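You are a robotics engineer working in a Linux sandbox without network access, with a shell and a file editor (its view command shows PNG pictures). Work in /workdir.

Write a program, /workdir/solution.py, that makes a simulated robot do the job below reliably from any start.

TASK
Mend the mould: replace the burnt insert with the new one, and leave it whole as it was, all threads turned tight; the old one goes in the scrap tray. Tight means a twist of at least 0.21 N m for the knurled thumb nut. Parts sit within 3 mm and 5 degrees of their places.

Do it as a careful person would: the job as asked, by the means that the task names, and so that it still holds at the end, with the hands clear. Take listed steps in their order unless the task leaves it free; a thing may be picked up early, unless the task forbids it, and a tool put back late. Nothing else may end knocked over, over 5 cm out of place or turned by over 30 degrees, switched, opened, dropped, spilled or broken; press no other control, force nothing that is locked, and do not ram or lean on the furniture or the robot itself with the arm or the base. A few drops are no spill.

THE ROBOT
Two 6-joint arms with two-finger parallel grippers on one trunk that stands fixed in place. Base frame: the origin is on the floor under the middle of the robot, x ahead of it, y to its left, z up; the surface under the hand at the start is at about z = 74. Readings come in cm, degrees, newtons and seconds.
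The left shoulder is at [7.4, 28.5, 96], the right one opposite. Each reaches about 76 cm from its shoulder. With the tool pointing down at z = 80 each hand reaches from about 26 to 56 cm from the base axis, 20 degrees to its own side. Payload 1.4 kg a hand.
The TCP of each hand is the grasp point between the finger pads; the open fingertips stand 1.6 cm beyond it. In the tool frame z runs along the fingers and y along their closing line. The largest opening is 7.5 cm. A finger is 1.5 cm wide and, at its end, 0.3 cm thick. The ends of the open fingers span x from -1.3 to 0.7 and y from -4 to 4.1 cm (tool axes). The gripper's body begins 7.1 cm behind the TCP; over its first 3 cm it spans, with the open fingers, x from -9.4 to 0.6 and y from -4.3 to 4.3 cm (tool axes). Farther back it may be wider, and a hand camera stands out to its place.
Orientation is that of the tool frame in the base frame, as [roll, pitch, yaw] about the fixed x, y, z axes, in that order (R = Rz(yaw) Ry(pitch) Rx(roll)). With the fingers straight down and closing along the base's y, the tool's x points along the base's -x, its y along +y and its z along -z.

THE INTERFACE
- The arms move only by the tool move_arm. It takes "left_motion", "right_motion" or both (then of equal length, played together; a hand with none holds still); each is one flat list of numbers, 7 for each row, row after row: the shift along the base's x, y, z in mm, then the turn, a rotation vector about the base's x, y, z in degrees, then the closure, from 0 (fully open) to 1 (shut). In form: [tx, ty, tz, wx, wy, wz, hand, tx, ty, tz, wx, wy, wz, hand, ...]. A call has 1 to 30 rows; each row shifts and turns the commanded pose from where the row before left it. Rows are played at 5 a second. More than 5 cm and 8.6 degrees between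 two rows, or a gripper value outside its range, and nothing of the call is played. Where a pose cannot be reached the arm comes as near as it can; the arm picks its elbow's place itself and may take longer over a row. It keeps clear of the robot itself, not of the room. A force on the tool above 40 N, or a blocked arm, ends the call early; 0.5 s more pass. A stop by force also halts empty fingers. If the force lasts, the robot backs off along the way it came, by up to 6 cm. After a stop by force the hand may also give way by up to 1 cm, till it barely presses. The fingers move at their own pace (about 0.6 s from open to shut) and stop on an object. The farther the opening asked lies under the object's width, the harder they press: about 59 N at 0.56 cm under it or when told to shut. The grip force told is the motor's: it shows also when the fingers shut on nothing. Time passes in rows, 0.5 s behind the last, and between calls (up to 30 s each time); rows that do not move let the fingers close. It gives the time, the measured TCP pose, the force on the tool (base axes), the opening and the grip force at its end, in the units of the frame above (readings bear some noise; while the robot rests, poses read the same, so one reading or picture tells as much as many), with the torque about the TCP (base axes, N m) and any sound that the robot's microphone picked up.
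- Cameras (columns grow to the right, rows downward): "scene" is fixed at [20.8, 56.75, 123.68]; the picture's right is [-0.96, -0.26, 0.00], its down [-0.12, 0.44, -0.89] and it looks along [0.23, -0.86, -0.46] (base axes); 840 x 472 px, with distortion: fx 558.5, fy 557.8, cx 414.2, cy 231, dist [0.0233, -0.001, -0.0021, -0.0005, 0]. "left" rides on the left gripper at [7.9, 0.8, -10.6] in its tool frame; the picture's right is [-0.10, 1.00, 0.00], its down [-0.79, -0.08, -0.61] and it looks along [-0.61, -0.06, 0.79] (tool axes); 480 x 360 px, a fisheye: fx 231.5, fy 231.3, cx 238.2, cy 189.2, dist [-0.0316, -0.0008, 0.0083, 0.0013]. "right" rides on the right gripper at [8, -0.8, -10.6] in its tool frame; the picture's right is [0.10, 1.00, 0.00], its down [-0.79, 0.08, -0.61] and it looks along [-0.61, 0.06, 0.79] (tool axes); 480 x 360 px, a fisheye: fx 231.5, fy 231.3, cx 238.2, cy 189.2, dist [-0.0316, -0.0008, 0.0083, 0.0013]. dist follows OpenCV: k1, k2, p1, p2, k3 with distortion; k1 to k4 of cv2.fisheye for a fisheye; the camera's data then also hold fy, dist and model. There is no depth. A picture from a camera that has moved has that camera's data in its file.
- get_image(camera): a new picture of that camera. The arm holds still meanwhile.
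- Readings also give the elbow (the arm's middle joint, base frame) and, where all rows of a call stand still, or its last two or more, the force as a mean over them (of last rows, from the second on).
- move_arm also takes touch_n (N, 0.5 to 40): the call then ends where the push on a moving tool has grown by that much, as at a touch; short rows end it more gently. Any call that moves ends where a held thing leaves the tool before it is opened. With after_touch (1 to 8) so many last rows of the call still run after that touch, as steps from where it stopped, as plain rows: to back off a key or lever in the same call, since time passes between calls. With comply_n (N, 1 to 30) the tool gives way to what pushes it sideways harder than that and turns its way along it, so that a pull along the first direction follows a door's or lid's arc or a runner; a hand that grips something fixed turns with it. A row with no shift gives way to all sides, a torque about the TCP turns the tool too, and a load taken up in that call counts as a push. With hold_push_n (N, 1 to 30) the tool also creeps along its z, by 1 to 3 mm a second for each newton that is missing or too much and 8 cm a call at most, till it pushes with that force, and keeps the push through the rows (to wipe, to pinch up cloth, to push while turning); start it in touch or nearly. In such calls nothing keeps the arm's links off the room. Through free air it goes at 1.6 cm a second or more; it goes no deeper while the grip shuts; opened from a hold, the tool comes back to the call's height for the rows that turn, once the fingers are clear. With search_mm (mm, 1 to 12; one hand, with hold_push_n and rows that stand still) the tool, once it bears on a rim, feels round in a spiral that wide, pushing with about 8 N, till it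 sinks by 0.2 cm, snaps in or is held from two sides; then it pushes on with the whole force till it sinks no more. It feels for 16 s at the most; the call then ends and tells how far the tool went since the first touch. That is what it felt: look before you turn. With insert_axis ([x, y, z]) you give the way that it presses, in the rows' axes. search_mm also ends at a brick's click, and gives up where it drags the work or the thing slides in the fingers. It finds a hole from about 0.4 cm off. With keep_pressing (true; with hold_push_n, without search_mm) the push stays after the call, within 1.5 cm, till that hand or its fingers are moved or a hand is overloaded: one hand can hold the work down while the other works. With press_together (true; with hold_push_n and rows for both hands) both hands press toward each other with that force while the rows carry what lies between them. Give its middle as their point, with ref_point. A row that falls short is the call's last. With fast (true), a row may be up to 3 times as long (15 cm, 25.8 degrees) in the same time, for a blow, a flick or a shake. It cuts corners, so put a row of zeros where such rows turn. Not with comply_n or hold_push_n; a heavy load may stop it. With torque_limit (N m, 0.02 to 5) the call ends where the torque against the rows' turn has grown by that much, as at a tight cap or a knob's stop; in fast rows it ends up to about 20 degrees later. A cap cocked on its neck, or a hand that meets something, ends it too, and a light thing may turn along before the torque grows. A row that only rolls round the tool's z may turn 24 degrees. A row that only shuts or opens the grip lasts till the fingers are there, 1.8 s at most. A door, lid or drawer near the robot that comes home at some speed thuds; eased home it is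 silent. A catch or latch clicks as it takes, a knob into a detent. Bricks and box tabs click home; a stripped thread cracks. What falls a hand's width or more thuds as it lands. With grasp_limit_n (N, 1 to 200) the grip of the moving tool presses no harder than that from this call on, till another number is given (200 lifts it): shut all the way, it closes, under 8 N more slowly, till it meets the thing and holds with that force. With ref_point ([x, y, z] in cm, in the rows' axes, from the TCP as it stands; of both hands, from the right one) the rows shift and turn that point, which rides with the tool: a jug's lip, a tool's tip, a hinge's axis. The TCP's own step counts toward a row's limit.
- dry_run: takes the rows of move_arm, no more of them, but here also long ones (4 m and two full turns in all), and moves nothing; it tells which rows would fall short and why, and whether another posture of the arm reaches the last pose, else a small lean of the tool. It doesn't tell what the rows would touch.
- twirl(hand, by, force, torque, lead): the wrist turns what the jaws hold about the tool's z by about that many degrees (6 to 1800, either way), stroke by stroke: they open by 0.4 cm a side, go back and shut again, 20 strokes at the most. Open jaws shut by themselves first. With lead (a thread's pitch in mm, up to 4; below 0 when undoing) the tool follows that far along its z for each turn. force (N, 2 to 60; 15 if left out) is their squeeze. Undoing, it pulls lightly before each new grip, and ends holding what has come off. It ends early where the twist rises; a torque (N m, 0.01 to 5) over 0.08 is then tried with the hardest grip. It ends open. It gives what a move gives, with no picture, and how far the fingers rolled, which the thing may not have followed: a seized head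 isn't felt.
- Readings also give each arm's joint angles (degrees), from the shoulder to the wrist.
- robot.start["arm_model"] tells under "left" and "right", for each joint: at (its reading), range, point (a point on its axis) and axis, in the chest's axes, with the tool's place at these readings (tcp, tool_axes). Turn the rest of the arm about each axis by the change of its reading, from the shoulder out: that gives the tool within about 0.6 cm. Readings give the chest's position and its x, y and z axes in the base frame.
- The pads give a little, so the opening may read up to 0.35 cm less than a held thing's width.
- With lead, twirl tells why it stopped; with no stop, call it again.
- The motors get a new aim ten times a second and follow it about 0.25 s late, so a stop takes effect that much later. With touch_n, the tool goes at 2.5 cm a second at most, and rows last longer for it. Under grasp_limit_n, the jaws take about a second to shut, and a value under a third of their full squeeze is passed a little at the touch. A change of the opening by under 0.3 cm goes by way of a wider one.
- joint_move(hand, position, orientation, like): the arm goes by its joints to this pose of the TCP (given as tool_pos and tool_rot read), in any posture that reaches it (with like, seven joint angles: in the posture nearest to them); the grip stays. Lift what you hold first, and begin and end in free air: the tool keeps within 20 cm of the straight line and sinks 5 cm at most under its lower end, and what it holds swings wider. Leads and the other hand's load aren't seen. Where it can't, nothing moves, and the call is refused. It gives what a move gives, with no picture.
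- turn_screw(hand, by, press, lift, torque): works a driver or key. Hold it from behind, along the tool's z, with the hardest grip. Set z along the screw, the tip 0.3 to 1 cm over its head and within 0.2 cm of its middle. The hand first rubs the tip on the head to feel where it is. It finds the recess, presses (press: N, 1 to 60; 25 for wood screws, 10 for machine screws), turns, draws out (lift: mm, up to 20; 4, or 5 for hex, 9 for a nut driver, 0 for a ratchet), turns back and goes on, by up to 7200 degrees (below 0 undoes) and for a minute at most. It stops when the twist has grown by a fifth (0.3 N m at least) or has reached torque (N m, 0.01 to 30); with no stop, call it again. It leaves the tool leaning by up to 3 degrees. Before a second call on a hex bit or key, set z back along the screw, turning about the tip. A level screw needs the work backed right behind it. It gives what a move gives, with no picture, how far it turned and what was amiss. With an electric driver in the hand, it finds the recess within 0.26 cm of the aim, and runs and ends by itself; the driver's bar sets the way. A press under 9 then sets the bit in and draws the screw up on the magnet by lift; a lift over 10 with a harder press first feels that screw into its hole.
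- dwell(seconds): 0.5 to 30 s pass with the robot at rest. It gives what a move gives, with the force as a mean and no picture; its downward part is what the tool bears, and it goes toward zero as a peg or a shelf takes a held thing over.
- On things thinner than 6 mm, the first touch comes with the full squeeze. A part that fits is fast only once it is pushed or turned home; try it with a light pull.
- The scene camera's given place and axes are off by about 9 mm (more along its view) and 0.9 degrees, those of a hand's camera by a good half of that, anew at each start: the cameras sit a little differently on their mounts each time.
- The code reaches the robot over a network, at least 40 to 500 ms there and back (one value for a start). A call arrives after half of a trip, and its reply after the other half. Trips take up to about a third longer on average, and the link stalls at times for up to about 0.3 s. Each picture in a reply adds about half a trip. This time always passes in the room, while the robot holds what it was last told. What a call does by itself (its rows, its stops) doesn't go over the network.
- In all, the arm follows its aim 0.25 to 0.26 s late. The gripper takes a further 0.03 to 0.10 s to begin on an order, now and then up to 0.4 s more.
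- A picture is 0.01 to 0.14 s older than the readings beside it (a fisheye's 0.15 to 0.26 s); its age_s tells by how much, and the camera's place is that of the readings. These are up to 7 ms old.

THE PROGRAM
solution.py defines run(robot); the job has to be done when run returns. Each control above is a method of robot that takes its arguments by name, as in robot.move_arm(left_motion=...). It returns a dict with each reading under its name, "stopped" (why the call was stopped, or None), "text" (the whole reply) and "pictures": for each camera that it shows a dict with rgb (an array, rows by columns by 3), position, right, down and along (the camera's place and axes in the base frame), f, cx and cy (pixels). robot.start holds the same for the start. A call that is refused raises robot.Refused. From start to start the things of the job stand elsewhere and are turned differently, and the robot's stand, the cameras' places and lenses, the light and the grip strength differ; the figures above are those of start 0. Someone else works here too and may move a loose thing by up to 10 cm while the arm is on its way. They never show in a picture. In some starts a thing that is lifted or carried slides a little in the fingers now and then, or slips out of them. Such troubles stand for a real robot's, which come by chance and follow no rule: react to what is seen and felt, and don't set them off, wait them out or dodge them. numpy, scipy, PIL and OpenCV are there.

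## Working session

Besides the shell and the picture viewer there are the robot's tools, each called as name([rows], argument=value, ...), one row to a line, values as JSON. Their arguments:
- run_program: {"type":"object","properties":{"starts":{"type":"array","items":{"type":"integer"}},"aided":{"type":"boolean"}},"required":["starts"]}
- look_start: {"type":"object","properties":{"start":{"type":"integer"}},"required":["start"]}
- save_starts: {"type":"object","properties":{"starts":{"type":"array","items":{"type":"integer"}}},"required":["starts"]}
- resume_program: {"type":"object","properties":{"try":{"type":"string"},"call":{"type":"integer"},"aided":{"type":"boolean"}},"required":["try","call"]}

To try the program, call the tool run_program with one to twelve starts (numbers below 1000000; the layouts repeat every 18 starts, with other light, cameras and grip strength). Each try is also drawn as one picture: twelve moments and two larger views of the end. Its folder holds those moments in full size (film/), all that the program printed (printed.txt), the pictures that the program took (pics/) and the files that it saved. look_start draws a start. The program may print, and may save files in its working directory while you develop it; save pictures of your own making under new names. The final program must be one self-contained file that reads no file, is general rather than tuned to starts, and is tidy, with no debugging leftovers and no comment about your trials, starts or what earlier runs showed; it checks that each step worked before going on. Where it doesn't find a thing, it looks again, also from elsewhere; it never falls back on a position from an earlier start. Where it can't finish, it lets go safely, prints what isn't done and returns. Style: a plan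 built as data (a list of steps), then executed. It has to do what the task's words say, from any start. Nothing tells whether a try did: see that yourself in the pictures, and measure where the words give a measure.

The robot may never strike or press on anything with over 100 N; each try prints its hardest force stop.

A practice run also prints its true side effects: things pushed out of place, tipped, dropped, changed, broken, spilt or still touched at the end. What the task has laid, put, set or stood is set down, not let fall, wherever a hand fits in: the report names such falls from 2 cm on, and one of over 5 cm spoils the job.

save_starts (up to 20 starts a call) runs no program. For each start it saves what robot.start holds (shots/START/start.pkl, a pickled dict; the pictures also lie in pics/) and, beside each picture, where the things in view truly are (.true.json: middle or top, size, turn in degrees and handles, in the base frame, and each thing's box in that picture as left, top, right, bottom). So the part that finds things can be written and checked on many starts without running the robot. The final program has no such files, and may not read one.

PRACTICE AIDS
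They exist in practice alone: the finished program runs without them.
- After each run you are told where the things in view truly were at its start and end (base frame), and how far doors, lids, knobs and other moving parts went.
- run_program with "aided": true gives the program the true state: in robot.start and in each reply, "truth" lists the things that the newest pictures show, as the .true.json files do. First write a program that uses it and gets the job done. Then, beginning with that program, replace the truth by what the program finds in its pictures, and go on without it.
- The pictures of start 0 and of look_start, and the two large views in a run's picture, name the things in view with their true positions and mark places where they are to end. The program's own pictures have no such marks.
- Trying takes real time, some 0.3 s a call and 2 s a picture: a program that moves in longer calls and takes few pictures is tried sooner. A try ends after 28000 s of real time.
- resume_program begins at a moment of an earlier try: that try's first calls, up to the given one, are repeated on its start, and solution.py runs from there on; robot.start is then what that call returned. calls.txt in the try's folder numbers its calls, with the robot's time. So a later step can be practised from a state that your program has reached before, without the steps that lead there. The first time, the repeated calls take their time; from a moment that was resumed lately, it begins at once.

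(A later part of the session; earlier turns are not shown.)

```bash
cd /workdir/dev; cat src/30_shapes.py src/40_arm.py
```

```text
# ---------------------------------------------------------------- shapes of the parts and the hand
# Each part's origin lies in the middle of its underside, z up. The mould's y runs along its
# bar; an insert's x points from its body to its heel. Heights count from the table.

TABLE_Z, FULL_OPENING, PLAY = 74.0, 7.5, 1.5
SEAT_Z, BLOCK_Z, BAR_Z, NUT_Z, STUD_TIP_Z = 2.0, 4.0, 4.27, 5.07, 6.12
STUD_Y, POCKET_X, POCKET_Y = 12.8, 3.1, 7.5
NUT_RADIUS, NUT_HEIGHT, NUT_COLLAR = 1.42, 2.11, 0.76
PITCH, THREAD_LENGTH = 0.125, 0.76
PINCH, ALL_ROUND = shift(0.15, 0, -0.85), np.arange(-180, 180, 6)


class Shape:
    """Edges that show in pictures and boxes that fill the body. rounds are cylinders about its z,
    each as radius, bottom and top."""

    def __init__(self, edges, boxes, rounds=()):
        self.edges, self.boxes, self.rounds = np.vstack(edges), np.array(boxes, float), rounds
        self.pieces = np.array([grid(x, y, box[4:]) for box in self.boxes
                                for x in self.cuts(*box[:2]) for y in self.cuts(*box[2:4])])
        self.points = np.unique(self.pieces.reshape(-1, 3), axis=0)
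        self.middle = (self.points.min(0) + self.points.max(0)) / 2
        self.extent = np.ptp(self.points, axis=0)
        inside = grid(*[(0.12, 0.5, 0.88)] * 3)
        self.filling = np.vstack([piece[0] + inside * (piece[-1] - piece[0]) for piece in self.pieces])

    @staticmethod
    def cuts(low, high):
        marks = np.linspace(low, high, int(np.ceil((high - low) / 4)) + 1)
        return list(zip(marks, marks[1:]))

    def visible(self, frame, eye, others=()):
        """Edge samples that neither the body nor the other things hide from the eye."""
        edges, own_eye = self.edges, apply(inverse(frame), eye)
        for radius, bottom, top in self.rounds:
            if norm(own_eye[:2]) > max(0.3 * norm(own_eye), radius):
                for side in (-1, 1):
                    angle = np.arctan2(own_eye[1], own_eye[0]) + side * np.arccos(radius / norm(own_eye[:2]))
                    x, y = radius * np.cos(angle), radius * np.sin(angle)
                    edges = np.vstack([edges, line((x, y, bottom), (x, y, top), int(3 * (top - bottom)), 0.2)])
        edges = edges[~behind(edges[:, :3], own_eye, self.boxes)]
        return edges[~hidden(apply(frame, edges[:, :3]), eye, others)]

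    def grounded(self, frames, level=TABLE_Z):
        """The frames, raised or lowered so that the body's lowest point is at a level."""
        return shift(z=level - apply(frames, self.points)[..., 2].min(-1)) @ frames


class Part(Shape):
    """A shape that is handled.

    weight is in N, widths are those between jaws that close along its x, y and z, and alike are
    the turns that leave it as it is. grips are tool poses for when it stands upright; odd_grips
    (a stack for each closing line) serve when it has fallen. falls are the ways it may then lie.
    stages are the turns from which it comes upright when let go, the best first, and halfway
    those from which it comes to lie on its side.
    """

    def __init__(self, shape, weight, widths, alike, grips, odd_grips, falls, stages, halfway):
        super().__init__(*shape)
        self.weight, self.widths, self.alike = weight, widths, spin(np.array(alike, float))
        self.grips, self.odd_grips = grips, odd_grips
        self.falls, self.stages, self.halfway = falls, stages, halfway

    def widths_in(self, grip):
        """The least and the most that the jaws may find; a body taken askew turns between them."""
        closing = np.abs(grip[:3, 1])
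        if closing.max() > 0.995:
            return (self.widths[closing.argmax()],) * 2
        return min(self.widths), np.ptp(self.edges[:, :3] @ grip[:3, 1])

    def opening(self, grip):
        least, most = self.widths_in(grip)
        return most + (PLAY if least == most else PLAY / 2)

    def pinches(self, frame):
        """Grips from above on the body's middle as it lies at frame: a stack for each closing line."""
        x, y, z = apply(frame, self.middle)
        stacks = [inverse(frame) @ grips_round((x, y, max(z, TABLE_Z + 1.1)), [yaw], span(30, 10) + 10)
                  for yaw in heading(frame) + np.arange(0, 360, 15)]
        return [grips for grips in stacks if self.opening(grips[0]) < FULL_OPENING]


def hidden(points, eye, things):
    """Which points of the world the things hide from the eye."""
    result = np.zeros(len(points), bool)
    for thing in things:
        back = inverse(thing.pose)
        result |= behind(apply(back, points), apply(back, eye), thing.shape.boxes)
    return result


def grips_round(centre, yaws, tilts, distance=0.0):
    """Tool poses that pinch a part at some distance from a centre, coming from many directions."""
    return shift(*centre) @ hand_down(*grid(yaws, tilts).T) @ shift(z=-distance) @ PINCH


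def tipped(*turns):
    """Poses turned by each (x, y) in degrees: first about y, then about x."""
    about_x, about_y = np.array(turns, float).T
    return turn(0, about_x) @ turn(1, about_y)


def insert_shape(marks):
    edges = [rectangle(-2.3, 1.3, -1.61, 1.61, 4.0, 6, 6), line((2.3, -1.6, 2.27), (2.3, 1.6, 2.27), 5),
             rectangle(-2.3, 2.3, -1.6, 1.6, 0.0, 4, 3)]
    for y in (-1.6, 1.6):
        edges += [line((1.3, y, 2.27), (2.3, y, 2.27), 2, 0.3), line((-2.3, y, 0), (-2.3, y, 4), 4, 0.15),
                  line((1.3, y, 2.27), (1.3, y, 4), 2, 0.3), line((2.3, y, 0), (2.3, y, 2.27), 2, 0.3)]
    if marks:
        edges += [circle((-1.19, 0, 4.0), 0.57, 10), rectangle(-0.21, 0.9, -1.19, 1.19, 4.0, 1, 4)]
    boxes = [(-2.3, 1.3, -1.6, 1.6, 0, 4.0), (1.2, 2.3, -1.6, 1.6, 0, 2.27)]
    ways = np.array([(1, 0), (-1, 0), (0, 1), (0, -1)])
    return Part((edges, boxes), 3.9, (4.6, 3.2, 4.0), [0],
                grips_round((-0.45, 0, 2.0), (0, 180), np.arange(-16, 45, 6), 1.2),
                [grips_round((-0.45, 0, 2.0), (0, 180), ALL_ROUND, 0.8), grips_round((0, 0, 1.5), (90, -90), ALL_ROUND)],
                tipped(*90 * ways, (180, 0)),
                [tipped((0, 0))] + [tipped(*angle * ways) for angle in (10, 20, 28)], tipped(*90 * ways, *108 * ways))


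def mould_shape():
    edges = [rectangle(-7.4, 7.4, -15.18, 15.18, 1.95, 14, 28), rectangle(-5.89, 5.89, -11.2, 11.2, BLOCK_Z, 14, 22)]
    boxes = [(-7.4, 7.4, -15.18, 15.18, 0, 1.95), (-5.89, 5.89, -11.2, 11.2, 0, BLOCK_Z), (7.4, 9.6, -9, 9, 0, 1.7)]
    for end in (-1, 1):
        edges.append(line((-2, end * 14.77, BAR_Z), (2, end * 14.77, BAR_Z), 4))
        boxes += [(-2, 2, *sorted((end * 11.2, end * 14.77)), 0, BAR_Z),
                  (-0.4, 0.4, end * STUD_Y - 0.4, end * STUD_Y + 0.4, 0, STUD_TIP_Z)]
        for side in (-1, 1):
            edges += [circle((side * 5.8, end * 13.5, 2.56), 0.22, 6),
                      line((side * 2, end * 11.2, BAR_Z), (side * 2, end * 14.77, BAR_Z), 4)]
    return Shape(edges, boxes)


def nut_shape():
    edges = [circle((0, 0, NUT_HEIGHT), NUT_RADIUS, 32), circle((0, 0, NUT_HEIGHT), 0.43, 12),
             circle((0, 0, NUT_COLLAR), NUT_RADIUS, 32), circle((0, 0, 0), 0.8, 14), circle((0, 0, 0), 0.43, 8)]
    boxes = [(-x, x, -y, y, NUT_COLLAR, NUT_HEIGHT) for x, y in ((1.36, 0.5), (1.03, 1.03), (0.5, 1.36))]
    boxes += [(-x, x, -y, y, 0, NUT_COLLAR) for x, y in ((0.72, 0.4), (0.4, 0.72))]
    rounds = [(NUT_RADIUS, NUT_COLLAR, NUT_HEIGHT), (0.8, 0, NUT_COLLAR)]
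    return Part((edges, boxes, rounds), 0.7, (2.8, 2.8, NUT_HEIGHT), wrap(np.arange(0, 360, 15)),
                grips_round((0, 0, NUT_HEIGHT - 0.65), [0], (10, 15, 20, 25, 30)),
                [np.vstack([grips_round((0, 0, z), [0], ALL_ROUND) for z in (1.45, 0.95)])],
                tipped((0, 47), (0, 90), (0, 135), (0, 180)),
                [tipped((0, 0))] + [tipped((0, angle), (0, -angle)) for angle in (10, 18)],
                tipped(*grid([0], (90, -90, 104, -104))))


def bar_shape():
    edges = [rectangle(-1.65, 1.65, -14.6, 14.6, 0.8, 8, 26), rectangle(-1.65, 1.65, -14.6, 14.6, 0, 6, 16),
             rectangle(-0.58, 0.58, -8.44, 8.44, 4.0, 7, 16)]
    for end in (-1, 1):
        edges += [line((-0.58, end * 8.44, 0.8), (0.58, end * 8.44, 0.8), 7), circle((0, end * STUD_Y, 0.8), 0.5, 10)]
        edges += [line((x, end * 8.44, 0.8), (x, end * 8.44, 4.0), 3, 0.25) for x in (-0.58, 0.58)]
    boxes = [(-1.65, 1.65, -14.6, 14.6, 0, 0.8), (-0.58, 0.58, -8.44, 8.44, 0, 4.0)]
    flange = shift(-1.45, 0, 0.4) @ turn(1, -90) @ grips_round((0, 0, 0), (90, -90), (0, 10))
    return Part((edges, boxes), 3.9, (1.16, 29.2, 0.8), (0, 180),
                grips_round((0, 0, 2.95), (90, -90), (-4, 2, 8, 14, 20)),
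                [grips_round((0, 0, 2.95), (90, -90), np.arange(-16, 33, 8)), flange],
                tipped(*grid((0, 7, -7), (0, 25, -25, 50, -50, 80, -80, 108, -108))),
                [tipped((0, 0))] + [tipped((0, angle), (0, -angle)) for angle in (25, 35, 43)],
                tipped((0, 108), (0, -108)))


def tray_shape():
    sides = [moved(spin(angle), line((-6, 6, z), (6, 6, z), 12, 0.14)) for angle in (0, 90, 180, 270) for z in (0.2, 3)]
    return Shape(sides, [(-6, 6, -6, 6, 0, 0.4), (-6, -5.7, -6, 6, 0, 3), (5.7, 6, -6, 6, 0, 3),
                         (-6, 6, -6, -5.7, 0, 3), (-6, 6, 5.7, 6, 0, 3)])


MOULD, BAR, NUT, TRAY = mould_shape(), bar_shape(), nut_shape(), tray_shape()
INSERT, BURNT = insert_shape(True), insert_shape(False)
TUMBLES = combined(tipped(*grid(range(0, 90, 15), [0]), *grid([0], range(15, 90, 15))),
                   pose(axes=Rotation.create_group("O").as_matrix()))
BAR_ENDS = grid([0], (-14, 14), [0.8])
HOSE_NIPPLES = np.array([grid((7.4, 9.8), (y - 1.2, y + 1.2), (0, 2)) for y in (-6, 6)])
POCKETS = [shift(side * POCKET_X, row * POCKET_Y, SEAT_Z) @ spin(0 if side < 0 else 180)
           for side in (-1, 1) for row in (-1, 0, 1)]
STAND = Shape([np.zeros((0, 6))], [(-10, 17, -46, 46, 0, 14)])
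HAND_CORNERS = np.vstack([grid([0], (-4, 4), [1.6]), grid((-9.4, 0.7), (-4.4, 4.4), (-6, -14)),
                          grid([10.7], (-2.2, 2.2), [-9.8])])

# Outlines of the right hand's shut fingers in tool axes: the side that the finger opens to,
# the corners, and the samples between them. The left hand is the mirror image.
FINGER_OUTLINES = [
    (-1, [(0.34, -2.52, -6.43), (0.61, -2.36, -5.01), (0.67, -0.72, -1.23), (0.60, -0.26, 1.53),
          (0.58, -0.02, 1.71), (-0.71, 0.06, 1.38), (-4.35, -0.15, -2.93)], [6, 10, 8, 1, 3, 14]),
    (1, [(-4.40, 0.17, -3.11), (-0.68, 0.01, 1.46), (0.59, 0.06, 1.60), (0.63, 0.30, 1.55),
         (0.65, 0.78, -1.17), (0.66, 2.53, -5.39), (0.62, 2.55, -5.90)], [14, 3, 1, 8, 10, 3]),
    (-1, [(0.66, 1.0, -6.36), (0.68, 3.2, -6.37)], [8]),
]
FINGER_PIECES = [
    [(0.65, 0, 1.6), (0.65, 0.3, 1.6), (-0.7, 0, 1.5), (-0.7, 0.3, 1.5),
     (0.65, 0, -1.2), (0.65, 0.78, -1.2), (-2.9, 0, -1.2), (-2.9, 0.4, -1.2)],
    [(0.65, 0, -1.2), (0.65, 0.78, -1.2), (-2.9, 0, -1.2), (0.65, 2.55, -5.2),
     (-7.0, 0, -5.4), (0.65, 0, -7.2), (0.65, 2.55, -7.2), (-7.0, 2.55, -7.2)],
]


def finger_edges(side, width):
    edges = []
    for way, corners, counts in FINGER_OUTLINES:
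        corners = np.array(corners) + (0, way * width / 2, 0)
        for start, end, count in zip(corners, corners[1:], counts):
            edges.append(line(start, end, count, 0.15 if count > 3 else 0.3))
    edges = np.vstack(edges if width > 7 else edges[:-1])
    return edges * (1, -1, 1, -1, 1, -1) if side == "left" else edges


def gripper_pieces(side, width):
    """Convex pieces, as points in tool axes, that cover what the hand's camera sees of the hand."""
    mirror = (1, -1 if side == "left" else 1, 1)
    pieces = [(np.array(piece) + (0, width / 2, 0)) * (1, way, 1) for piece in FINGER_PIECES for way in (-1, 1)]
    pieces.append(grid((0.7, -1), np.linspace(-2.5, 3.7, 5) - width / 2, (-6.35, -8)))
    pieces += [grid((0.7, -4), (y, y + 2.2), (-7.5, -12)) for y in (-4.4, -2.2, 0, 2.2)]
    return [piece * mirror for piece in pieces]


def hand_points(width):
    """Points in tool axes that cover the fingers, the gripper's body, the wrist and the camera."""
    near = [(0.65, 0.3, 1.6), (0.65, 0.8, -1.2), (0.65, 2.5, -5.3)]
    far = [(0.65, 0.3, 1.6), (-0.7, 0.3, 1.5), (-4.4, 0.5, -3.0), (-9.4, 0.5, -5.6)]
    finger = np.vstack([np.linspace(a, b, 6) for edge in (near, far) for a, b in zip(edge, edge[1:])])
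    finger = np.vstack([finger + (0, width / 2, 0), finger[-18:-6] * (1, 0, 1) + (0, width / 2, 0)])
    body = grid(np.linspace(-9.4, 0.7, 5), np.linspace(-4.4, 4.4, 5), [-7.0])
    wrist = np.vstack([circle((-3.8, 0, z), 7.7, 10)[:, :3] for z in (-13, -20, -28)])
    camera = grid((7.2, 9, 10.7), (-2.2, 0, 2.2), [-9.8])
    return np.vstack([finger, finger * (1, -1, 1), body, wrist, camera])


def find_camera_mount(side, shots):
    """The camera's pose in tool axes, from pictures (view, jaw opening) of the fingers.
    Each view comes with its eye at the nominal mount."""
    nominal = shots[0][0].eye
    for view, _ in shots:
        view.eye = np.eye(4)
    guess = inverse(nominal)
    steps = grid(*[span(1.2, 0.15)] * 3, [0], [0], [0])
    view, width = shots[0]
    start = best_poses(view, finger_edges(side, width), nudged(guess, steps), 1.5, 1, signed=True)[0][1]
    sights = [(view, lambda _, width=width: finger_edges(side, width)) for view, width in shots]
    fit = fit_edges(sights, start, guess, [0.5] * 3 + [0.35] * 3, signed=True)
    fit.pose = inverse(fit.pose)
    return fit
# ---------------------------------------------------------------- the arms


class Trouble(Exception):
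    """A step did not work out."""


class Link:
    """The robot and its latest readings."""

    def __init__(self, robot):
        self.robot, self.reply = robot, robot.start

    def call(self, control, **arguments):
        try:
            reply = getattr(self.robot, control)(**arguments)
        except self.robot.Refused as refusal:
            raise Trouble(f"{control} was refused: {refusal}") from refusal
        if "left_tool_pos" in reply:
            self.reply = reply
        return reply

    def view(self, camera):
        return View(self.call("get_image", camera=camera)["pictures"][camera])


class Chain:
    """An arm's kinematics as its motors tell them, and the stiffness of its joints in N m a radian."""

    STIFFNESS = np.array([80, 80, 90, 12, 12, 12])

    def __init__(self, start, side):
        model = start["arm_model"][side]
        chest = pose(start["chest position"], np.array(start["chest axes"]).T)
        self.used = [i for i, axis in enumerate(model["axis"]) if norm(axis) > 0.5]
        self.zero = np.array(model["at"])[self.used]
        self.low, self.high = (np.array(model["range"])[self.used] + (2.5, -2.5)).T
        self.low[2] = max(self.low[2], 20)  # a straighter elbow swings wide at the least change
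        self.points = apply(chest, np.array(model["point"])[self.used])
        self.axes = np.array([chest[:3, :3] @ model["axis"][i] / norm(model["axis"][i]) for i in self.used])
        self.tool = chest @ pose(model["tcp"], Rotation.from_matrix(np.array(model["tool_axes"]).T).as_matrix())

    def forward(self, joints):
        """The tool's pose, and its change per degree of each joint."""
        turns = rot(self.axes * (joints - self.zero)[..., None])
        links = pose(self.points - (turns @ self.points[..., None])[..., 0], turns)
        frames = np.stack(list(itertools.accumulate(np.moveaxis(links, -3, 0), np.matmul)), -3)
        axes = (frames[..., :3, :3] @ self.axes[..., None])[..., 0]
        points = (frames[..., :3, :3] @ self.points[..., None])[..., 0] + frames[..., :3, 3]
        tool = frames[..., -1, :, :] @ self.tool
        return tool, flipped(np.concatenate([np.cross(axes, tool[..., None, :3, 3] - points) * RAD, axes], -1))

    def yielding(self, joints, point):
        """For an upward newton at a point in tool axes: the degrees that each joint gives way,
        and the cm that this point rises."""
        tools, slopes = self.forward(joints)
        lever = np.cross(tools[:, :3, :3] @ point, (0, 0, RAD))
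        rise = slopes[:, 2] + (lever[..., None] * slopes[:, 3:]).sum(1)
        give = rise / (100 * RAD ** 2 * self.STIFFNESS)
        return give, (give * rise).sum(1, keepdims=True)

    def bearing(self, frame):
        """The direction from the shoulder to a frame's origin."""
        return np.degrees(np.arctan2(frame[..., 1, 3] - self.points[0, 1], frame[..., 0, 3] - self.points[0, 0]))

    def roll(self, frame):
        return wrap(heading(frame) - self.bearing(frame))

    def solve(self, goals, seeds=None):
        """Joint angles for a stack of tool poses, or as near as the joints allow, and which poses
        they reach."""
        if seeds is None:
            seeds = np.tile([0.0, 45, 70, 55, 90, 0], (len(goals), 1))
            seeds[:, [0, 5]] = np.c_[self.bearing(goals), self.roll(goals)] * np.sign(self.axes[[0, 5], 2])
        joints, weight = np.clip(seeds, self.low, self.high), np.array([1, 1, 1, 0.3, 0.3, 0.3])
        unsolved = np.arange(len(goals))
        for _ in range(14):
            tools, slopes = self.forward(joints[unsolved])
            miss = gap(tools, goals[unsolved]) * weight
            off = norm(miss) > 0.01
            unsolved, miss, slopes = unsolved[off], miss[off], slopes[off] * weight[:, None]
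            if not off.any():
                break
            pull, now = (flipped(slopes) @ miss[..., None])[..., 0], joints[unsolved]
            movable = ~((now <= self.low) & (pull < 0) | (now >= self.high) & (pull > 0))
            slopes = slopes * movable[:, None]
            step = np.linalg.solve(flipped(slopes) @ slopes + 1e-4 * np.eye(6), (pull * movable)[..., None])[..., 0]
            step *= np.minimum(1, 25 / (np.abs(step).max(1, keepdims=True) + 1e-9))
            joints[unsolved] = np.clip(now + step, self.low, self.high)
        return joints, ~np.isin(np.arange(len(goals)), unsolved)


class Misreading:
    """How far the tool truly lies from its reading: a Gaussian process over the arm's postures,
    learnt from sightings of the mould."""

    SMOOTH = np.diag([0.15] * 3 + [0.25] * 3) ** 2
    PLAY = np.diag([0.08, 0.14, 0.06, 0.15, 0.15, 0.2]) ** 2

    def __init__(self, chain):
        self.chain, self.seen = chain, []
        self.tilting = np.linalg.inv(chain.forward(np.array([0, 35, 80, 60, 90, 0]))[1])[:, 3:]
        self.postures = self.weights = self.trend = None

    def features(self, joints):
        """The errors that offset joints, a tilted wrist, a bent hand or a misjudged mould would give."""
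        tools, slopes = self.chain.forward(joints)
        in_tool = np.zeros_like(slopes)
        in_tool[:, :3, :3], in_tool[:, 3:, 3:] = 0.1 * tools[:, :3, :3], 0.3 * tools[:, :3, :3]
        fixed = np.broadcast_to(np.diag([0.8] * 3 + [1.5] * 3), slopes.shape)
        swivel = np.c_[np.cross((0, 0, RAD), tools[:, :3, 3] - (45, 0, 0)), np.tile((0, 0, 1), (len(tools), 1))]
        return np.concatenate([slopes * 0.7, slopes @ self.tilting * 2.0, in_tool, fixed, 3 * swivel[..., None]], -1)

    def likeness(self, joints, scale):
        return np.exp(-(norm(joints[:, None] - self.postures) / scale) ** 2)

    def learn(self, joints, error, spread):
        self.seen = [entry for entry in self.seen if norm(entry[0] - joints) > 5][-50:] + [(joints, error, spread)]
        self.postures = np.array([entry[0] for entry in self.seen])
        features = self.features(self.postures).reshape(6 * len(self.seen), -1)
        matrix = features @ features.T + np.kron(self.likeness(self.postures, 40), self.SMOOTH)
        for i, entry in enumerate(self.seen):
            matrix[6 * i:6 * i + 6, 6 * i:6 * i + 6] += entry[2] + self.PLAY
        weights = np.linalg.solve(matrix, np.concatenate([entry[1] for entry in self.seen]))
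        self.weights, self.trend = weights.reshape(-1, 6), features.T @ weights

    def at(self, joints):
        if not self.seen:
            return np.zeros_like(joints)
        play = self.likeness(joints, 25)[:, -1:] * (self.PLAY @ self.weights[-1])
        return self.features(joints) @ self.trend + self.likeness(joints, 40) @ self.weights @ self.SMOOTH + play


class Arm:
    """One arm, moved in true poses.

    aim is its commanded pose, which is only roughly known while adrift, and lead is how far that
    must lie beyond what the model of its soft joints says. load is the thing in its hand;
    first_grasp is its pose in tool axes as it was gripped, grasp as it has slid since, and hold as
    it was last seen.
    """

    def __init__(self, link, side):
        self.link, self.side = link, side
        self.outward = 1 if side == "left" else -1
        self.resting = shift(27, 36 * self.outward, TABLE_Z + 24) @ hand_down()
        self.chain = Chain(link.robot.start, side)
        self.misreading = Misreading(self.chain)
        view = View(link.robot.start["pictures"][side])
        self.mount = inverse(self.reading) @ view.eye
        self.table_tone = view.tone_at(grid(np.arange(20, 34), span(36, 1), [TABLE_Z]))
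        self.aim, self.adrift, self.opening = self.reading, False, min(self.width, FULL_OPENING)
        self.shunned = []
        self.carry(None)

    def carry(self, thing, grip=PINCH):
        """Note what the fingers hold now. They have drawn it to their middle and squared it."""
        if thing:
            miss = gap(np.eye(4), inverse(thing.pose @ grip) @ self.tool)
            grip = grip @ nudged(np.eye(4), miss * (1, 0, 1, 0, 1, 0))
        self.load, self.lead = thing, np.zeros(6)
        self.hold = self.grasp = self.first_grasp = inverse(grip)

    @property
    def slid(self):
        middle = shift(*self.load.shape.middle)
        change = gap(self.first_grasp @ middle, self.grasp @ middle)
        return norm(change[:3]) > 0.2 or norm(change[3:]) > 3.5

    @property
    def outline(self):
        """Points in tool axes that cover the hand and its load."""
        points = hand_points(max(self.opening, self.width))
        return np.vstack([points, apply(self.hold, self.load.shape.points)]) if self.load else points

    def height_over(self, goal):
        return gap(goal, self.tool @ self.hold)[2]

    def read(self, name):
        return np.array(self.link.reply[f"{self.side}_{name}"], float)

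    @property
    def reading(self):
        return pose(self.read("tool_pos"), Rotation.from_euler("xyz", self.read("tool_rot"), degrees=True).as_matrix())

    @property
    def joints(self):
        return self.read("joint angles")[self.chain.used]

    @property
    def width(self):
        return float(self.read("width"))

    @property
    def twist(self):
        """The torque that the hand meets as it turns something clockwise, seen from above."""
        return self.read("wrist_torque")[2]

    @property
    def tool(self):
        return nudged(self.reading, self.misreading.at(self.joints[None])[0])

    def strain(self, goals):
        """How near true poses take the arm to its joints' limits or to being stretched; infinite
        for those that it cannot reach. Poses at which something went wrong count as awkward too."""
        joints = self.chain.solve(goals)[0]
        joints, reached = self.chain.solve(nudged(goals, -self.misreading.at(joints)), joints)
        slack, bend = np.minimum(joints - self.chain.low, self.chain.high - joints).min(1), joints[:, 2]
        strain = np.maximum(7 - slack, 0) + np.maximum(55 - bend, 0) ** 2 / 25
        for shunned in self.shunned:
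            strain += 6 * np.exp(-norm(gap(goals, shunned) / (2, 2, 2, 10, 10, 10)) ** 2)
        return np.where(reached & (slack > 0.5) & (bend > 24) & ~self.crowded(goals), strain, np.inf)

    def crowded(self, goals):
        """Which poses take the hand too near the robot's stand, its shoulder or the other arm at rest."""
        corners = apply(goals, HAND_CORNERS)
        at_stand = (corners[..., ::2] < STAND.points.max(0)[::2] + (1.2, TABLE_Z + 1.2)).all(-1).any(-1)
        at_shoulder = norm(apply(goals, self.mount[:3, 3]) - self.chain.points[1]) < 14.5
        return at_stand | at_shoulder | (norm(goals[:, :2, 3] - self.resting[:2, 3] * (1, -1)) < 21)

    def aims(self, goals, press=0.0):
        """The commands that bring the tool with its load to true poses, or as near as the joints
        allow. With press it also pushes straight down, so that it would sink that far if it could."""
        goals = np.reshape(goals, (-1, 4, 4))
        joints = self.chain.solve(goals)[0]
        for _ in range(2):
            joints = self.chain.solve(nudged(goals, -self.misreading.at(joints)), joints)[0]
        miss = gap(nudged(self.chain.forward(joints)[0], self.misreading.at(joints)), goals)
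        if norm(miss[:, :3]).max() > 8 or norm(miss[:, 3:]).max() > 25:
            raise Trouble(f"the way leads out of the {self.side} arm's reach")
        centre, weight = (self.load.shape.middle, self.load.shape.weight) if self.load else (np.zeros(3), 0)
        give, rise = self.chain.yielding(joints, apply(self.hold, centre))
        return self.feasible(nudged(self.chain.forward(joints + give * (weight - press / rise))[0], self.lead), joints)

    def feasible(self, aims, seeds):
        return self.chain.forward(self.chain.solve(aims, seeds)[0])[0]

    def circling(self, aims, radius, rows, per_turn=4):
        """Aims on a rocking spiral that winds in from radius to nothing. It shakes the joints loose
        from their friction, and works a load into its place."""
        angle, size = np.arange(rows + 1) * 2 * np.pi / per_turn, np.linspace(radius, 0, rows + 1)
        rocking = min(5, 50 / self.load.shape.extent.max()) if self.load else 5
        x, y = size * np.cos(angle), size * np.sin(angle)
        return nudged(aims, np.c_[x, y, 0 * x, rocking * y, -rocking * x, rocking * size * np.cos(0.7 * angle)])

    def view(self):
        """A picture from the hand's camera, placed in the world, with the gripper masked out."""
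        view, tool = self.link.view(self.side), self.tool
        view.eye, view.colours = tool @ self.mount, colour_masks(view.rgb, self.table_tone)
        view.rgb *= np.exp(5 - self.table_tone[2])  # the same exposure in every camera
        view.free &= ~view.cover([apply(tool, piece) for piece in gripper_pieces(self.side, self.width)], 1)
        return view

    def calibrate(self):
        """Find the camera's place on the hand from the outline of the fingers."""
        shots = []
        for width in (3.0, FULL_OPENING):
            self.play([width])
            view = self.link.view(self.side)
            view.eye = inverse(self.reading) @ view.eye
            shots.insert(0, (view, self.width))
        fit = find_camera_mount(self.side, shots)
        if fit.share > 0.7:
            self.mount = fit.pose
        return fit.share > 0.7

    def play(self, aims, pace=3.0, twist=8.0, **options):
        """Command the aims one after the other, in rows of at most pace cm and twist degrees.
        A number among them is a new opening of the jaws. Tells why the arm stopped early, or None."""
        rows, passed = [], [self.aim]
        for aim in aims:
            if np.isscalar(aim):
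                self.opening, aim = float(np.clip(aim, 0, FULL_OPENING)), passed[-1]
            way = gap(passed[-1], aim)
            for left in range(int(np.ceil(max(norm(way[:3]) / pace, norm(way[3:]) / twist, 1))), 0, -1):
                step = np.round(gap(passed[-1], aim) / left, 2)  # the robot keeps no more digits
                passed.append(nudged(passed[-1], step))
                rows.append(np.r_[step[:3] * 10, step[3:], 1 - self.opening / FULL_OPENING])
        for first in range(0, len(rows), 30):
            motion = {f"{self.side}_motion": np.concatenate(rows[first:first + 30]).tolist()}
            reply = self.link.call("move_arm", **motion, **options)
            if reply["stopped"] or "out of reach" in reply["text"]:
                self.link.call("dwell", seconds=1.0)
                self.aim, self.adrift = self.reading, True
                return reply["stopped"] or "could not reach its goal"
            self.aim = passed[min(first + 30, len(rows))]
        return None

    def move(self, aims, pace=3.0, twist=8.0, **options):
        """Play aims where nothing should stop the arm or take its load."""
        stopped = self.play(aims, pace, twist, **options)
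        if self.load and self.width < self.opening + 0.3:
            lost = self.load
            lost.pose = self.tool @ self.hold
            lost.lose()
            self.carry(None)
            raise Trouble(f"the {lost.name} slipped out of the fingers")
        if stopped:
            raise Trouble(f"the {self.side} arm {stopped}")

    def shifted(self, aim, step):
        """The aim, moved in the world by a step as far as the arm can follow."""
        return self.feasible((step @ aim)[None], self.joints[None])[0]

    def regain(self):
        """Find the commanded pose again after a stop, in free air."""
        if self.adrift:
            self.play(self.circling(self.aim, 0.3, 10), 1.5)
            self.lead, self.adrift = np.zeros(6), False
            self.aim = self.aims(self.tool)[0]

    def settle(self, goal, within=0.1):
        """Come to a true pose in free air."""
        for _ in range(3):
            self.move(self.circling(self.aims(goal), 0.3, 10), 1.5)
            miss = gap(self.tool, goal)
            self.lead = np.clip(self.lead + 0.5 * miss, -1, 1)
            if norm(miss[:2]) < within and abs(miss[2]) < 2 * within and norm(miss[3:]) < 5 * within:
                break
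```

```bash
cd /workdir/dev; cat src/50_scene.py
```

```text
# ---------------------------------------------------------------- what is known of the bench

# How freely a fit may shift and turn a thing that is supposed to lie in some way.
ON_TABLE, NEAR_TABLE = (1, 1, 0.08, 0.3, 0.3, 8), (1, 1, 0.3, 0.8, 0.8, 8)
IN_PLACE, LYING = (0.06, 0.06, 0.5, 1.5, 1.5, 1.5), (1, 1, 0.15, 2, 2, 10)
ASKEW, WEDGED = (1, 1, 1, 10, 10, 10), (1, 1, 0.4, 10, 10, 10)
HANDICAPS = {LYING: 0.03, ASKEW: 0.03, WEDGED: 0.1}  # a freer fit finds more by chance
DULL = ("steel", "soot")
FAIR, PLAIN = 0.7, 0.85  # the grades of a find that counts, and of one that leaves no doubt


class Thing:
    """A part. pose is where it is believed to be, and grade, from 0 to 1, how well that is vouched
    for. home is its place in the mould's axes, and fitted tells that it sits in or on that.
    upset tells that it may lie any way up."""

    def __init__(self, name, shape, colour, home=None):
        self.name, self.shape, self.colour, self.home = name, shape, colour, home
        self.pose, self.grade, self.fitted, self.upset = None, 0.0, False, False

    @property
    def found(self):
        return self.grade > 0

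    def note(self, frame, fitted=False, grade=1.0):
        self.pose, self.fitted, self.grade = frame, fitted, grade

    def doubt(self):
        self.note(self.pose, grade=0.0)

    def lose(self):
        self.doubt()
        self.upset = True

    def pieces(self):
        return apply(self.pose, self.shape.pieces)


class Heights:
    """A height map of the bench, for keeping the hand and its load clear of things."""

    CELL, CORNER, SIZE = 0.25, np.array([5.0, -80.0]), (360, 580)
    FLOOR = np.dstack([*(np.indices(SIZE) * CELL + CORNER[:, None, None]), np.full(SIZE, TABLE_Z)])

    def __init__(self, things, unseen, margin, least=0.0):
        """Where no table was seen, something may stand that is the taller the wider it is."""
        depth = cv2.distanceTransform(unseen.astype(np.uint8), cv2.DIST_L2, 3) * self.CELL
        tops = TABLE_Z + np.maximum(np.minimum(3.5 + 1.8 * depth, 27) * unseen, least).astype(np.float32)
        pieces = [piece for thing in things for piece in thing.pieces()]
        drawn = np.zeros(self.SIZE, np.float32)
        for piece in sorted(pieces, key=lambda piece: piece[:, 2].max()):
            cv2.fillConvexPoly(drawn, self.outline(piece), max(piece[:, 2].max(), TABLE_Z + 0.3))
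        disc = cv2.getStructuringElement(cv2.MORPH_ELLIPSE, (2 * round(margin / self.CELL) + 1,) * 2)
        self.tops = cv2.dilate(np.maximum(tops, drawn), disc)

    @classmethod
    def cells(cls, points):
        cells = np.clip(np.round((points[..., :2] - cls.CORNER) / cls.CELL), 0, np.array(cls.SIZE) - 1).astype(int)
        return cells[..., 0], cells[..., 1]

    @classmethod
    def outline(cls, points):
        return cv2.convexHull(np.stack(cls.cells(points)[::-1], -1).astype(np.int32))

    def headroom(self, points):
        return (points[..., 2] - self.tops[self.cells(points)]).min(-1)

    def elbowroom(self, points):
        """The least level distance from points to anything that stands on the table."""
        bare = (self.tops < TABLE_Z + 0.2).astype(np.uint8)
        return cv2.distanceTransform(bare, cv2.DIST_L2, 3)[self.cells(points)].min(-1) * self.CELL


class Scene:
    """The things of the job, the part of the table that was seen to be bare, and the part that
    other things took up at first."""

    def __init__(self):
        self.mould, self.stand = Thing("mould", MOULD, "steel"), Thing("robot's stand", STAND, None)
        self.stand.pose = shift(z=TABLE_Z)
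        self.bar = Thing("clamp bar", BAR, "blue", shift(z=BAR_Z))
        self.nuts = [Thing(f"{name} nut", NUT, "brass", shift(0, end * STUD_Y, NUT_Z))
                     for name, end in (("right", -1), ("left", 1))]
        self.inserts = [Thing("insert", INSERT, "steel", pocket) for pocket in POCKETS]
        self.burnt, self.spare = Thing("burnt insert", BURNT, "soot"), Thing("new insert", INSERT, "steel")
        self.tray = Thing("scrap tray", TRAY, "red")
        self.bare, self.foreign = np.zeros(Heights.SIZE, bool), np.zeros(Heights.SIZE, bool)

    def everything(self):
        return [self.mould, self.bar, *self.nuts, *self.inserts, self.burnt, self.spare, self.tray]

    def things(self, but=()):
        return [thing for thing in self.everything() if thing.found and thing not in but]

    def named(self, name):
        return next(thing for thing in self.everything() if thing.name == name)

    def home(self, thing):
        return self.mould.pose @ thing.home

    def put_home(self, thing, rise=0.0):
        thing.note(self.home(thing) @ shift(z=rise), True)

    def at_home(self, thing):
        points = thing.shape.points
        return thing.fitted and (apply(thing.pose, points) - apply(self.home(thing), points))[:, 2].max() < 0.45

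    def ground(self, thing):
        """The height of the table, or of the tray's floor, under a thing."""
        if thing is not self.tray and self.tray.found:
            return TABLE_Z + 0.4 * (np.abs(apply(inverse(self.tray.pose), thing.pose[:3, 3])[:2]).max() < 6)
        return TABLE_Z

    def stands(self, thing):
        """Whether a thing stands upright on the table or in the tray."""
        return lean(thing.pose) < 4 and thing.pose[2, 3] < self.ground(thing) + 0.7

    def near_mould(self, place, reach=4.5):
        return (np.abs(apply(inverse(self.mould.pose), place)[:2]) - reach < (7.4, 15.2)).all()

    def heights(self, but, margin, least=0.0):
        things = [thing for thing in self.everything() if thing.pose is not None and thing not in but]
        return Heights([self.stand, *things], ~self.bare, margin, least)

    def set_mould(self, frame):
        self.mould.note(frame)
        for thing in (self.bar, *self.nuts, *self.inserts):
            self.put_home(thing)

    def mould_edges(self, view):
        """The visible edges of the mould and all that is fitted to it, in the mould's axes."""
        parts = [thing for thing in self.things() if thing.fitted or thing is self.mould]
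        return np.vstack([moved(inverse(self.mould.pose) @ part.pose,
                                part.shape.visible(part.pose, view.eye[:3, 3], self.things([part]))) for part in parts])

    def find_mould(self, view):
        """The mould as this view shows it, found by its blue bar, or None."""
        best = Fit(None)
        for at in self.patches(view, view.colours["blue"], BAR_Z + 1.5, 15, 400):
            points = view.on_level(at, TABLE_Z + BAR_Z + 1.5)
            self.set_mould(shift(*points[:, :2].mean(0), TABLE_Z) @ spin(direction(points) - 90))
            edges, (x, y, z, yaw) = self.mould_edges(view), grid(span(2, 0.5), span(9, 0.5), span(2, 1), span(4, 2)).T
            for _, start in best_poses(view, edges[::3], self.mould.pose @ shift(x, y, z) @ spin(yaw), 2.0, 6):
                fit = fit_edges([(view, lambda _: edges)], start, start, [3] * 3 + [5] * 3, (7, 5, 4, 3, 2, 1.5))
                best = max(best, fit, key=lambda fit: fit.merit)
        for thing in self.things():
            thing.note(None, grade=0.0)
        return best if best.share > 0.7 and best.count > 120 else None

    def sight_mould(self, view):
        """The known mould as this view shows it, or None."""
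        edges, frame, best = self.mould_edges(view), self.mould.pose, Fit(None)
        for swing, step in ((1.5, 0.5), (7.5, 0.75)):
            steps = grid([0], [0], span(swing / 6, 1), span(swing, step), span(swing, step), span(swing * 0.7, 2))
            poses = view.eye @ nudged(np.eye(4), steps) @ inverse(view.eye) @ frame
            for _, start in best_poses(view, edges[::2], poses, 1.5, 2 if swing < 2 else 4):
                fit = fit_edges([(view, lambda _: edges)], start, frame, [2] * 3 + [4] * 3)
                best = max(best, fit, key=lambda fit: fit.merit)
            if best.share > 0.72:
                break
        return best if best.share > 0.62 and best.count > 70 else None

    def spot_burnt(self, view):
        """Tell the burnt insert from the sound ones by its dark top. False if that is not clear."""
        tops = [view.pixels(apply(insert.pose, grid(span(1.3, 0.26) - 0.5, span(1.3, 0.26), [4])))
                for insert in self.inserts]
        light = np.array([np.median(view.lookup(view.rgb, at)[view.shows(at)].mean(1))
                          if view.shows(at).mean() > 0.5 else np.nan for at in tops])
        if np.isfinite(light).sum() < 3 or np.nanmin(light) > 0.5 * np.sort(light)[1]:
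            return False
        self.burnt.home = self.spare.home = self.inserts.pop(np.nanargmin(light)).home
        self.put_home(self.burnt)
        return True

    def covered(self, view, but=(), margin=2):
        return view.cover([piece for thing in self.things(but) for piece in thing.pieces()], margin)

    def map_table(self, view, held):
        """Note where this view shows that nothing unknown stands."""
        known = (view.colours["table"] | self.covered(view, [held], 4)) & view.free
        if held:
            known &= ~view.cover(held.pieces(), 3)
        steep = norm(Heights.FLOOR[..., :2] - view.eye[:2, 3]) < 1.5 * (view.eye[2, 3] - TABLE_Z)
        self.bare |= widened(view.lookup(known, view.pixels(Heights.FLOOR)) & steep, -2)

    @staticmethod
    def footprint(thing, frame, margin):
        outline = Heights.outline(apply(frame, thing.shape.points))
        return widened(cv2.fillConvexPoly(np.zeros(Heights.SIZE, np.uint8), outline, 1), margin)

    def shun(self, thing, frame):
        """Note that the table is not bare where the thing would stand at frame."""
        self.bare &= ~self.footprint(thing, frame, 4)

    def vacant(self, view, thing, frame):
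        """Whether the table looks bare where the thing would stand at frame."""
        at = view.pixels(Heights.FLOOR[self.footprint(thing, frame, 2)])
        seen = view.shows(at) & ~view.lookup(self.covered(view, margin=5), at)
        return (seen & ~view.lookup(view.colours["table"], at)).sum() * Heights.CELL ** 2 < 5

    @staticmethod
    def patches(view, mask, height, least, most):
        """The pixels of each patch of a mask that covers least to most cm2 at a height over the bench."""
        count, labels = cv2.connectedComponents((widened(widened(mask, -1), 2) & view.free).astype(np.uint8))
        found = []
        for label in np.flatnonzero(np.bincount(labels.ravel())[1:] > 25) + 1:
            at = np.argwhere(labels == label)[:, ::-1]
            points = view.on_level(at, TABLE_Z + height)
            area = cv2.contourArea(cv2.convexHull(points[:, :2].astype(np.float32)))
            x, y = points[:, :2].mean(0)
            if least < area < most and 17 < x < 75 and abs(y) < 70:
                found.append(at)
        return found

    def colour_share(self, view, thing, frame):
        """The share of the thing's colour in its outline at frame, or None if that is mostly hidden."""
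        points = apply(frame, thing.shape.filling)
        at = view.pixels(points)
        shown = view.shows(at) & ~hidden(points, view.eye[:3, 3], self.things([thing]))
        return view.lookup(view.colours[thing.colour], at[shown]).mean() if shown.mean() > 0.2 else None

    def likeness(self, view, thing, frame, taken):
        """How well a thing at frame fills a patch of its colour, from 0 to 1. taken are the pixels
        that other things account for."""
        outline = view.cover(apply(frame, thing.shape.pieces))
        round_about = widened(outline, 6) & ~widened(outline, 2) & view.free & ~taken
        alike = ~(view.colours["table"] | view.colours["red"]) if thing.colour in DULL else view.colours[thing.colour]
        spill = (alike & round_about).sum() / (round_about.sum() + 30)
        return (self.colour_share(view, thing, frame) or 0) * (1 - spill)

    @staticmethod
    def likely_poses(view, thing, frames, reach, keep):
        """The best supported poses within a level reach (across and along) of any of the frames."""
        slides, ranked = np.c_[grid(*[span(far, far / 5) for far in np.broadcast_to(reach, 2)]), np.zeros(121)], []
        for frame in frames:
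            edges = thing.shape.visible(frame, view.eye[:3, 3])
            poses = shift(*apply(spin(heading(frame)), slides).T) @ frame
            for support, start in best_poses(view, edges[::1 + len(edges) // 70], poses, 1.5, 1):
                at = view.pixels(apply(start, thing.shape.filling))
                inside = view.lookup(view.colours[thing.colour] | ~view.free, at).mean()
                ranked.append((support * inside, start))
        return [start for _, start in sorted(ranked, key=lambda entry: -entry[0])[:keep]]

    def best_fit(self, view, thing, starts, sigma, taken):
        """The best fit of a thing from several starts, with its grade from 0 to 1."""
        others, best = self.things([thing]), (0.0, None)
        for start in starts:
            edges = thing.shape.visible(start, view.eye[:3, 3], others)
            fit = fit_edges([(view, lambda _: edges)], start, start, sigma)
            if fit.share * fit.count / (fit.count + 3) > max(best[0] ** 2, 0.4):
                grade = np.sqrt(fit.share * fit.count / (fit.count + 3) * self.likeness(view, thing, fit.pose, taken))
                best = max(best, (grade, fit.pose), key=lambda entry: entry[0])
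        return best

    def rises(self, view, thing):
        """The likeliest poses of a part in or on its place in the mould."""
        home = self.home(thing)
        edges = thing.shape.visible(home, view.eye[:3, 3], self.things([thing]))
        poses = shift(z=np.arange(-0.2, 2.2, 0.05)) @ home
        return [home] + [frame for _, frame in best_poses(view, edges, poses, 1.2, 3)]

    def wedgings(self, thing):
        """Poses of an insert that lies any way up in or over its pocket."""
        frames = TUMBLES @ shift(*-thing.shape.middle)
        points = apply(frames, thing.shape.edges[:, :3])
        floor = np.where((np.abs(points[..., :2]) < (2.4, 1.7)).all(-1), 0, BLOCK_Z - SEAT_Z)
        return self.home(thing) @ shift(z=(floor - points[..., 2]).max(1)) @ frames

    def guesses(self, view, thing, taken, thorough):
        """Ways a thing may lie, in rounds with the likeliest first. Each guess is some poses to
        start from and their leeway."""
        shape, level = thing.shape, ON_TABLE if view.sure else NEAR_TABLE
        if thorough and thing.pose is not None:
            yaws = spin(np.zeros(1) if shape is NUT else span(8, 4))
            if self.stands(thing):
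                frames = shift(*thing.pose[:2, 3], self.ground(thing)) @ spin(heading(thing.pose)) @ yaws
                yield [(self.likely_poses(view, thing, frames, 1.2, 3), level)]
            elif thing.found and not thing.fitted:
                yield [(self.likely_poses(view, thing, thing.pose @ yaws, 1.2, 3), ASKEW)]
        vacancy = thorough and view.sure and thing.home is not None and not any(
            other.fitted and other.home is thing.home for other in self.things([thing]))
        if vacancy:
            yield [(self.rises(view, thing), IN_PLACE)]
        if vacancy and thing.upset and thing.colour in DULL and norm(gap(view.eye, self.home(thing))[:3]) < 27:
            yield [(self.likely_poses(view, thing, self.wedgings(thing), 1.2, 12), WEDGED)]
        size, reach = shape.extent[0] * shape.extent[1], 0.5 + 0.2 * shape.extent[:2]
        patches = self.patches(view, view.colours[thing.colour] & ~taken, shape.middle[2], 0.4 * size, 6 * size)
        patches = [view.on_level(at, TABLE_Z + shape.middle[2]) for at in patches]
        yield [(self.likely_poses(view, thing, self.placings(view, shape, patch), reach, 6), level)
               for patch in patches]
        if thorough and shape is not TRAY:
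            keep = 100 if thing.upset else 12
            yield [(self.likely_poses(view, thing, self.placings(view, shape, patch, shape.falls), reach, keep),
                    ASKEW if self.near_mould(patch.mean(0)) else LYING) for patch in patches]

    def placings(self, view, shape, patch, falls=None):
        """Poses of a shape whose middle shows amid a patch of points: upright on the table, or else
        fallen in some ways, also on top of the mould."""
        yaws = np.arange(0, 90, 4) if shape is TRAY else np.arange(0, 360, 15)
        if shape is BAR:
            yaws = direction(patch) - 90 + np.array([-3, 0, 3])
        turns, levels = spin(yaws[:1] if shape is NUT else yaws), [0]
        if falls is not None:
            turns = np.vstack([turns, combined(spin(yaws), falls)])
            levels = (0, 2, 4, 6) if self.near_mould(patch.mean(0)) and shape in (NUT, BAR) else [0]
        frames = np.vstack([shape.grounded(turns, TABLE_Z + level) for level in levels])
        middles = apply(frames, shape.middle)
        seen = view.on_level(view.pixels(patch.mean(0, keepdims=True)), middles[:, 2])
        return shift(*(seen - middles).T) @ frames

    def accounted(self, view, thing):
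        """The pixels in which another thing could be mistaken for this one."""
        others = [other for other in self.things([thing, self.tray]) if thing.colour in DULL or other.colour == thing.colour]
        pieces = [piece for other in others for piece in other.pieces()]
        if thing.colour == "brass":
            pieces += list(apply(self.mould.pose, HOSE_NIPPLES))
        return view.cover(pieces, 2)

    def measure_rise(self, view, thing):
        """How far above its home in the mould the view shows a part, or None."""
        grade, frame = self.best_fit(view, thing, self.rises(view, thing), IN_PLACE, self.accounted(view, thing))
        return gap(self.home(thing), frame)[2] if grade > FAIR else None

    def unlikeliness(self, view, thing, frame):
        """How much speaks against a thing being at frame: it is partly out of view, sunk into the
        table, far from its last place, or where something else stood before."""
        points = apply(frame, thing.shape.filling)
        against = 0.4 * max(0.8 - view.shows(view.pixels(points)).mean(), 0) + max(TABLE_Z - 0.3 - points[:, 2].min(), 0)
        way = 0 if thing.pose is None else norm(frame[:3, 3] - thing.pose[:3, 3])
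        return against + min(0.003 * way, 0.1) + 0.5 * max(self.foreign[Heights.cells(points)].mean() - 0.2, 0)

    def locate(self, view, thing, thorough=True, least=FAIR):
        """Find a thing in a view; unless thorough, only if it stands plainly on the table.
        True if it is seen with more than the least grade."""
        taken, best = self.accounted(view, thing), (least, None, None)
        for guesses in self.guesses(view, thing, taken, thorough):
            for starts, leeway in guesses:
                grade, frame = self.best_fit(view, thing, starts, leeway, taken)
                if grade:
                    grade -= self.unlikeliness(view, thing, frame) + HANDICAPS.get(leeway, 0)
                    best = max(best, (grade, frame, leeway), key=lambda entry: entry[0])
            if best[0] > PLAIN and not thing.upset:
                break
        grade, frame, leeway = best
        if frame is None:
            return False
        if leeway in (LYING, ASKEW):
            sunk, ray = TABLE_Z - apply(frame, thing.shape.points)[:, 2].min(), view.eye[:3, 3] - frame[:3, 3]
            frame = shift(*ray * max(sunk, 0) / max(ray[2], 1)) @ frame
        if thing.shape is BAR and leeway is not IN_PLACE and not view.shows(view.pixels(apply(frame, BAR_ENDS))).all():
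            # Seen only in part, the bar tells little of its place along its length.
            along = np.inf if thing.pose is None else (inverse(frame) @ thing.pose)[1, 3]
            frame, grade = frame @ shift(y=along if abs(along) < 1.6 else 0), min(grade, PLAIN - 0.07)
        thing.note(frame, leeway is IN_PLACE, grade)
        return True

    def keep_track(self, view, held):
        """Doubt the loose things whose places look empty, and look out for those not plainly seen."""
        for thing in (self.tray, self.spare, self.bar, self.burnt, *self.nuts):
            if thing is held or thing.fitted or thing is self.burnt and thing.home is None:
                continue
            if thing.found and view.sure and norm(thing.pose[:3, 3] - view.eye[:3, 3]) < 35:
                share = self.colour_share(view, thing, thing.pose)
                if share is not None and share < 0.1:
                    thing.doubt()
            if thing.grade < PLAIN and not thing.upset:
                self.locate(view, thing, False, max(thing.grade, FAIR + 0.05))

    @staticmethod
    def measure_hold(view, arm):
        """See how the load lies between the fingers, where it can only slide down and swing about
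        the pinch. True if seen."""
        shape, eye, pinch = arm.load.shape, view.eye, arm.tool @ inverse(PINCH)
        frame = shift(*pinch[:3, 3]) @ spin(heading(pinch))
        lying = inverse(frame) @ arm.tool @ arm.grasp
        view.eye = inverse(frame) @ arm.tool @ arm.mount
        sights = [(view, lambda change: moved(lying, shape.visible(change @ lying, view.eye[:3, 3])))]
        drop, swing = grid(np.arange(-0.3, 1.25, 0.1), span(15, 1.5)).T
        still = np.eye(4)
        starts = best_poses(view, sights[0][1](still), shift(z=-drop) @ turn(1, swing), 1.2, 2)
        free = max((fit_edges(sights, start, still, (0.08, 0.15, 0.5, 1.0, 6, 1.0), (3, 2, 1.5))
                    for start in [still] + [start for _, start in starts]), key=lambda fit: fit.merit)
        firm = fit_edges(sights, still, still, (0.06, 0.15, 0.06, 1.0, 0.3, 1.0), (2, 1.5))
        view.eye = eye
        if max(free.share, firm.share) < 0.55:
            return False
        _, _, rise, _, swing, _ = gap(still, free.pose)
        slid = free.merit > firm.merit + 2 and (rise < 0.1 or arm.slid) and (abs(rise) > 0.2 or abs(swing) > 3.5)
        arm.hold = inverse(arm.tool) @ frame @ (free if slid else firm).pose @ lying
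        if slid:
            arm.grasp = arm.hold
        return True
```

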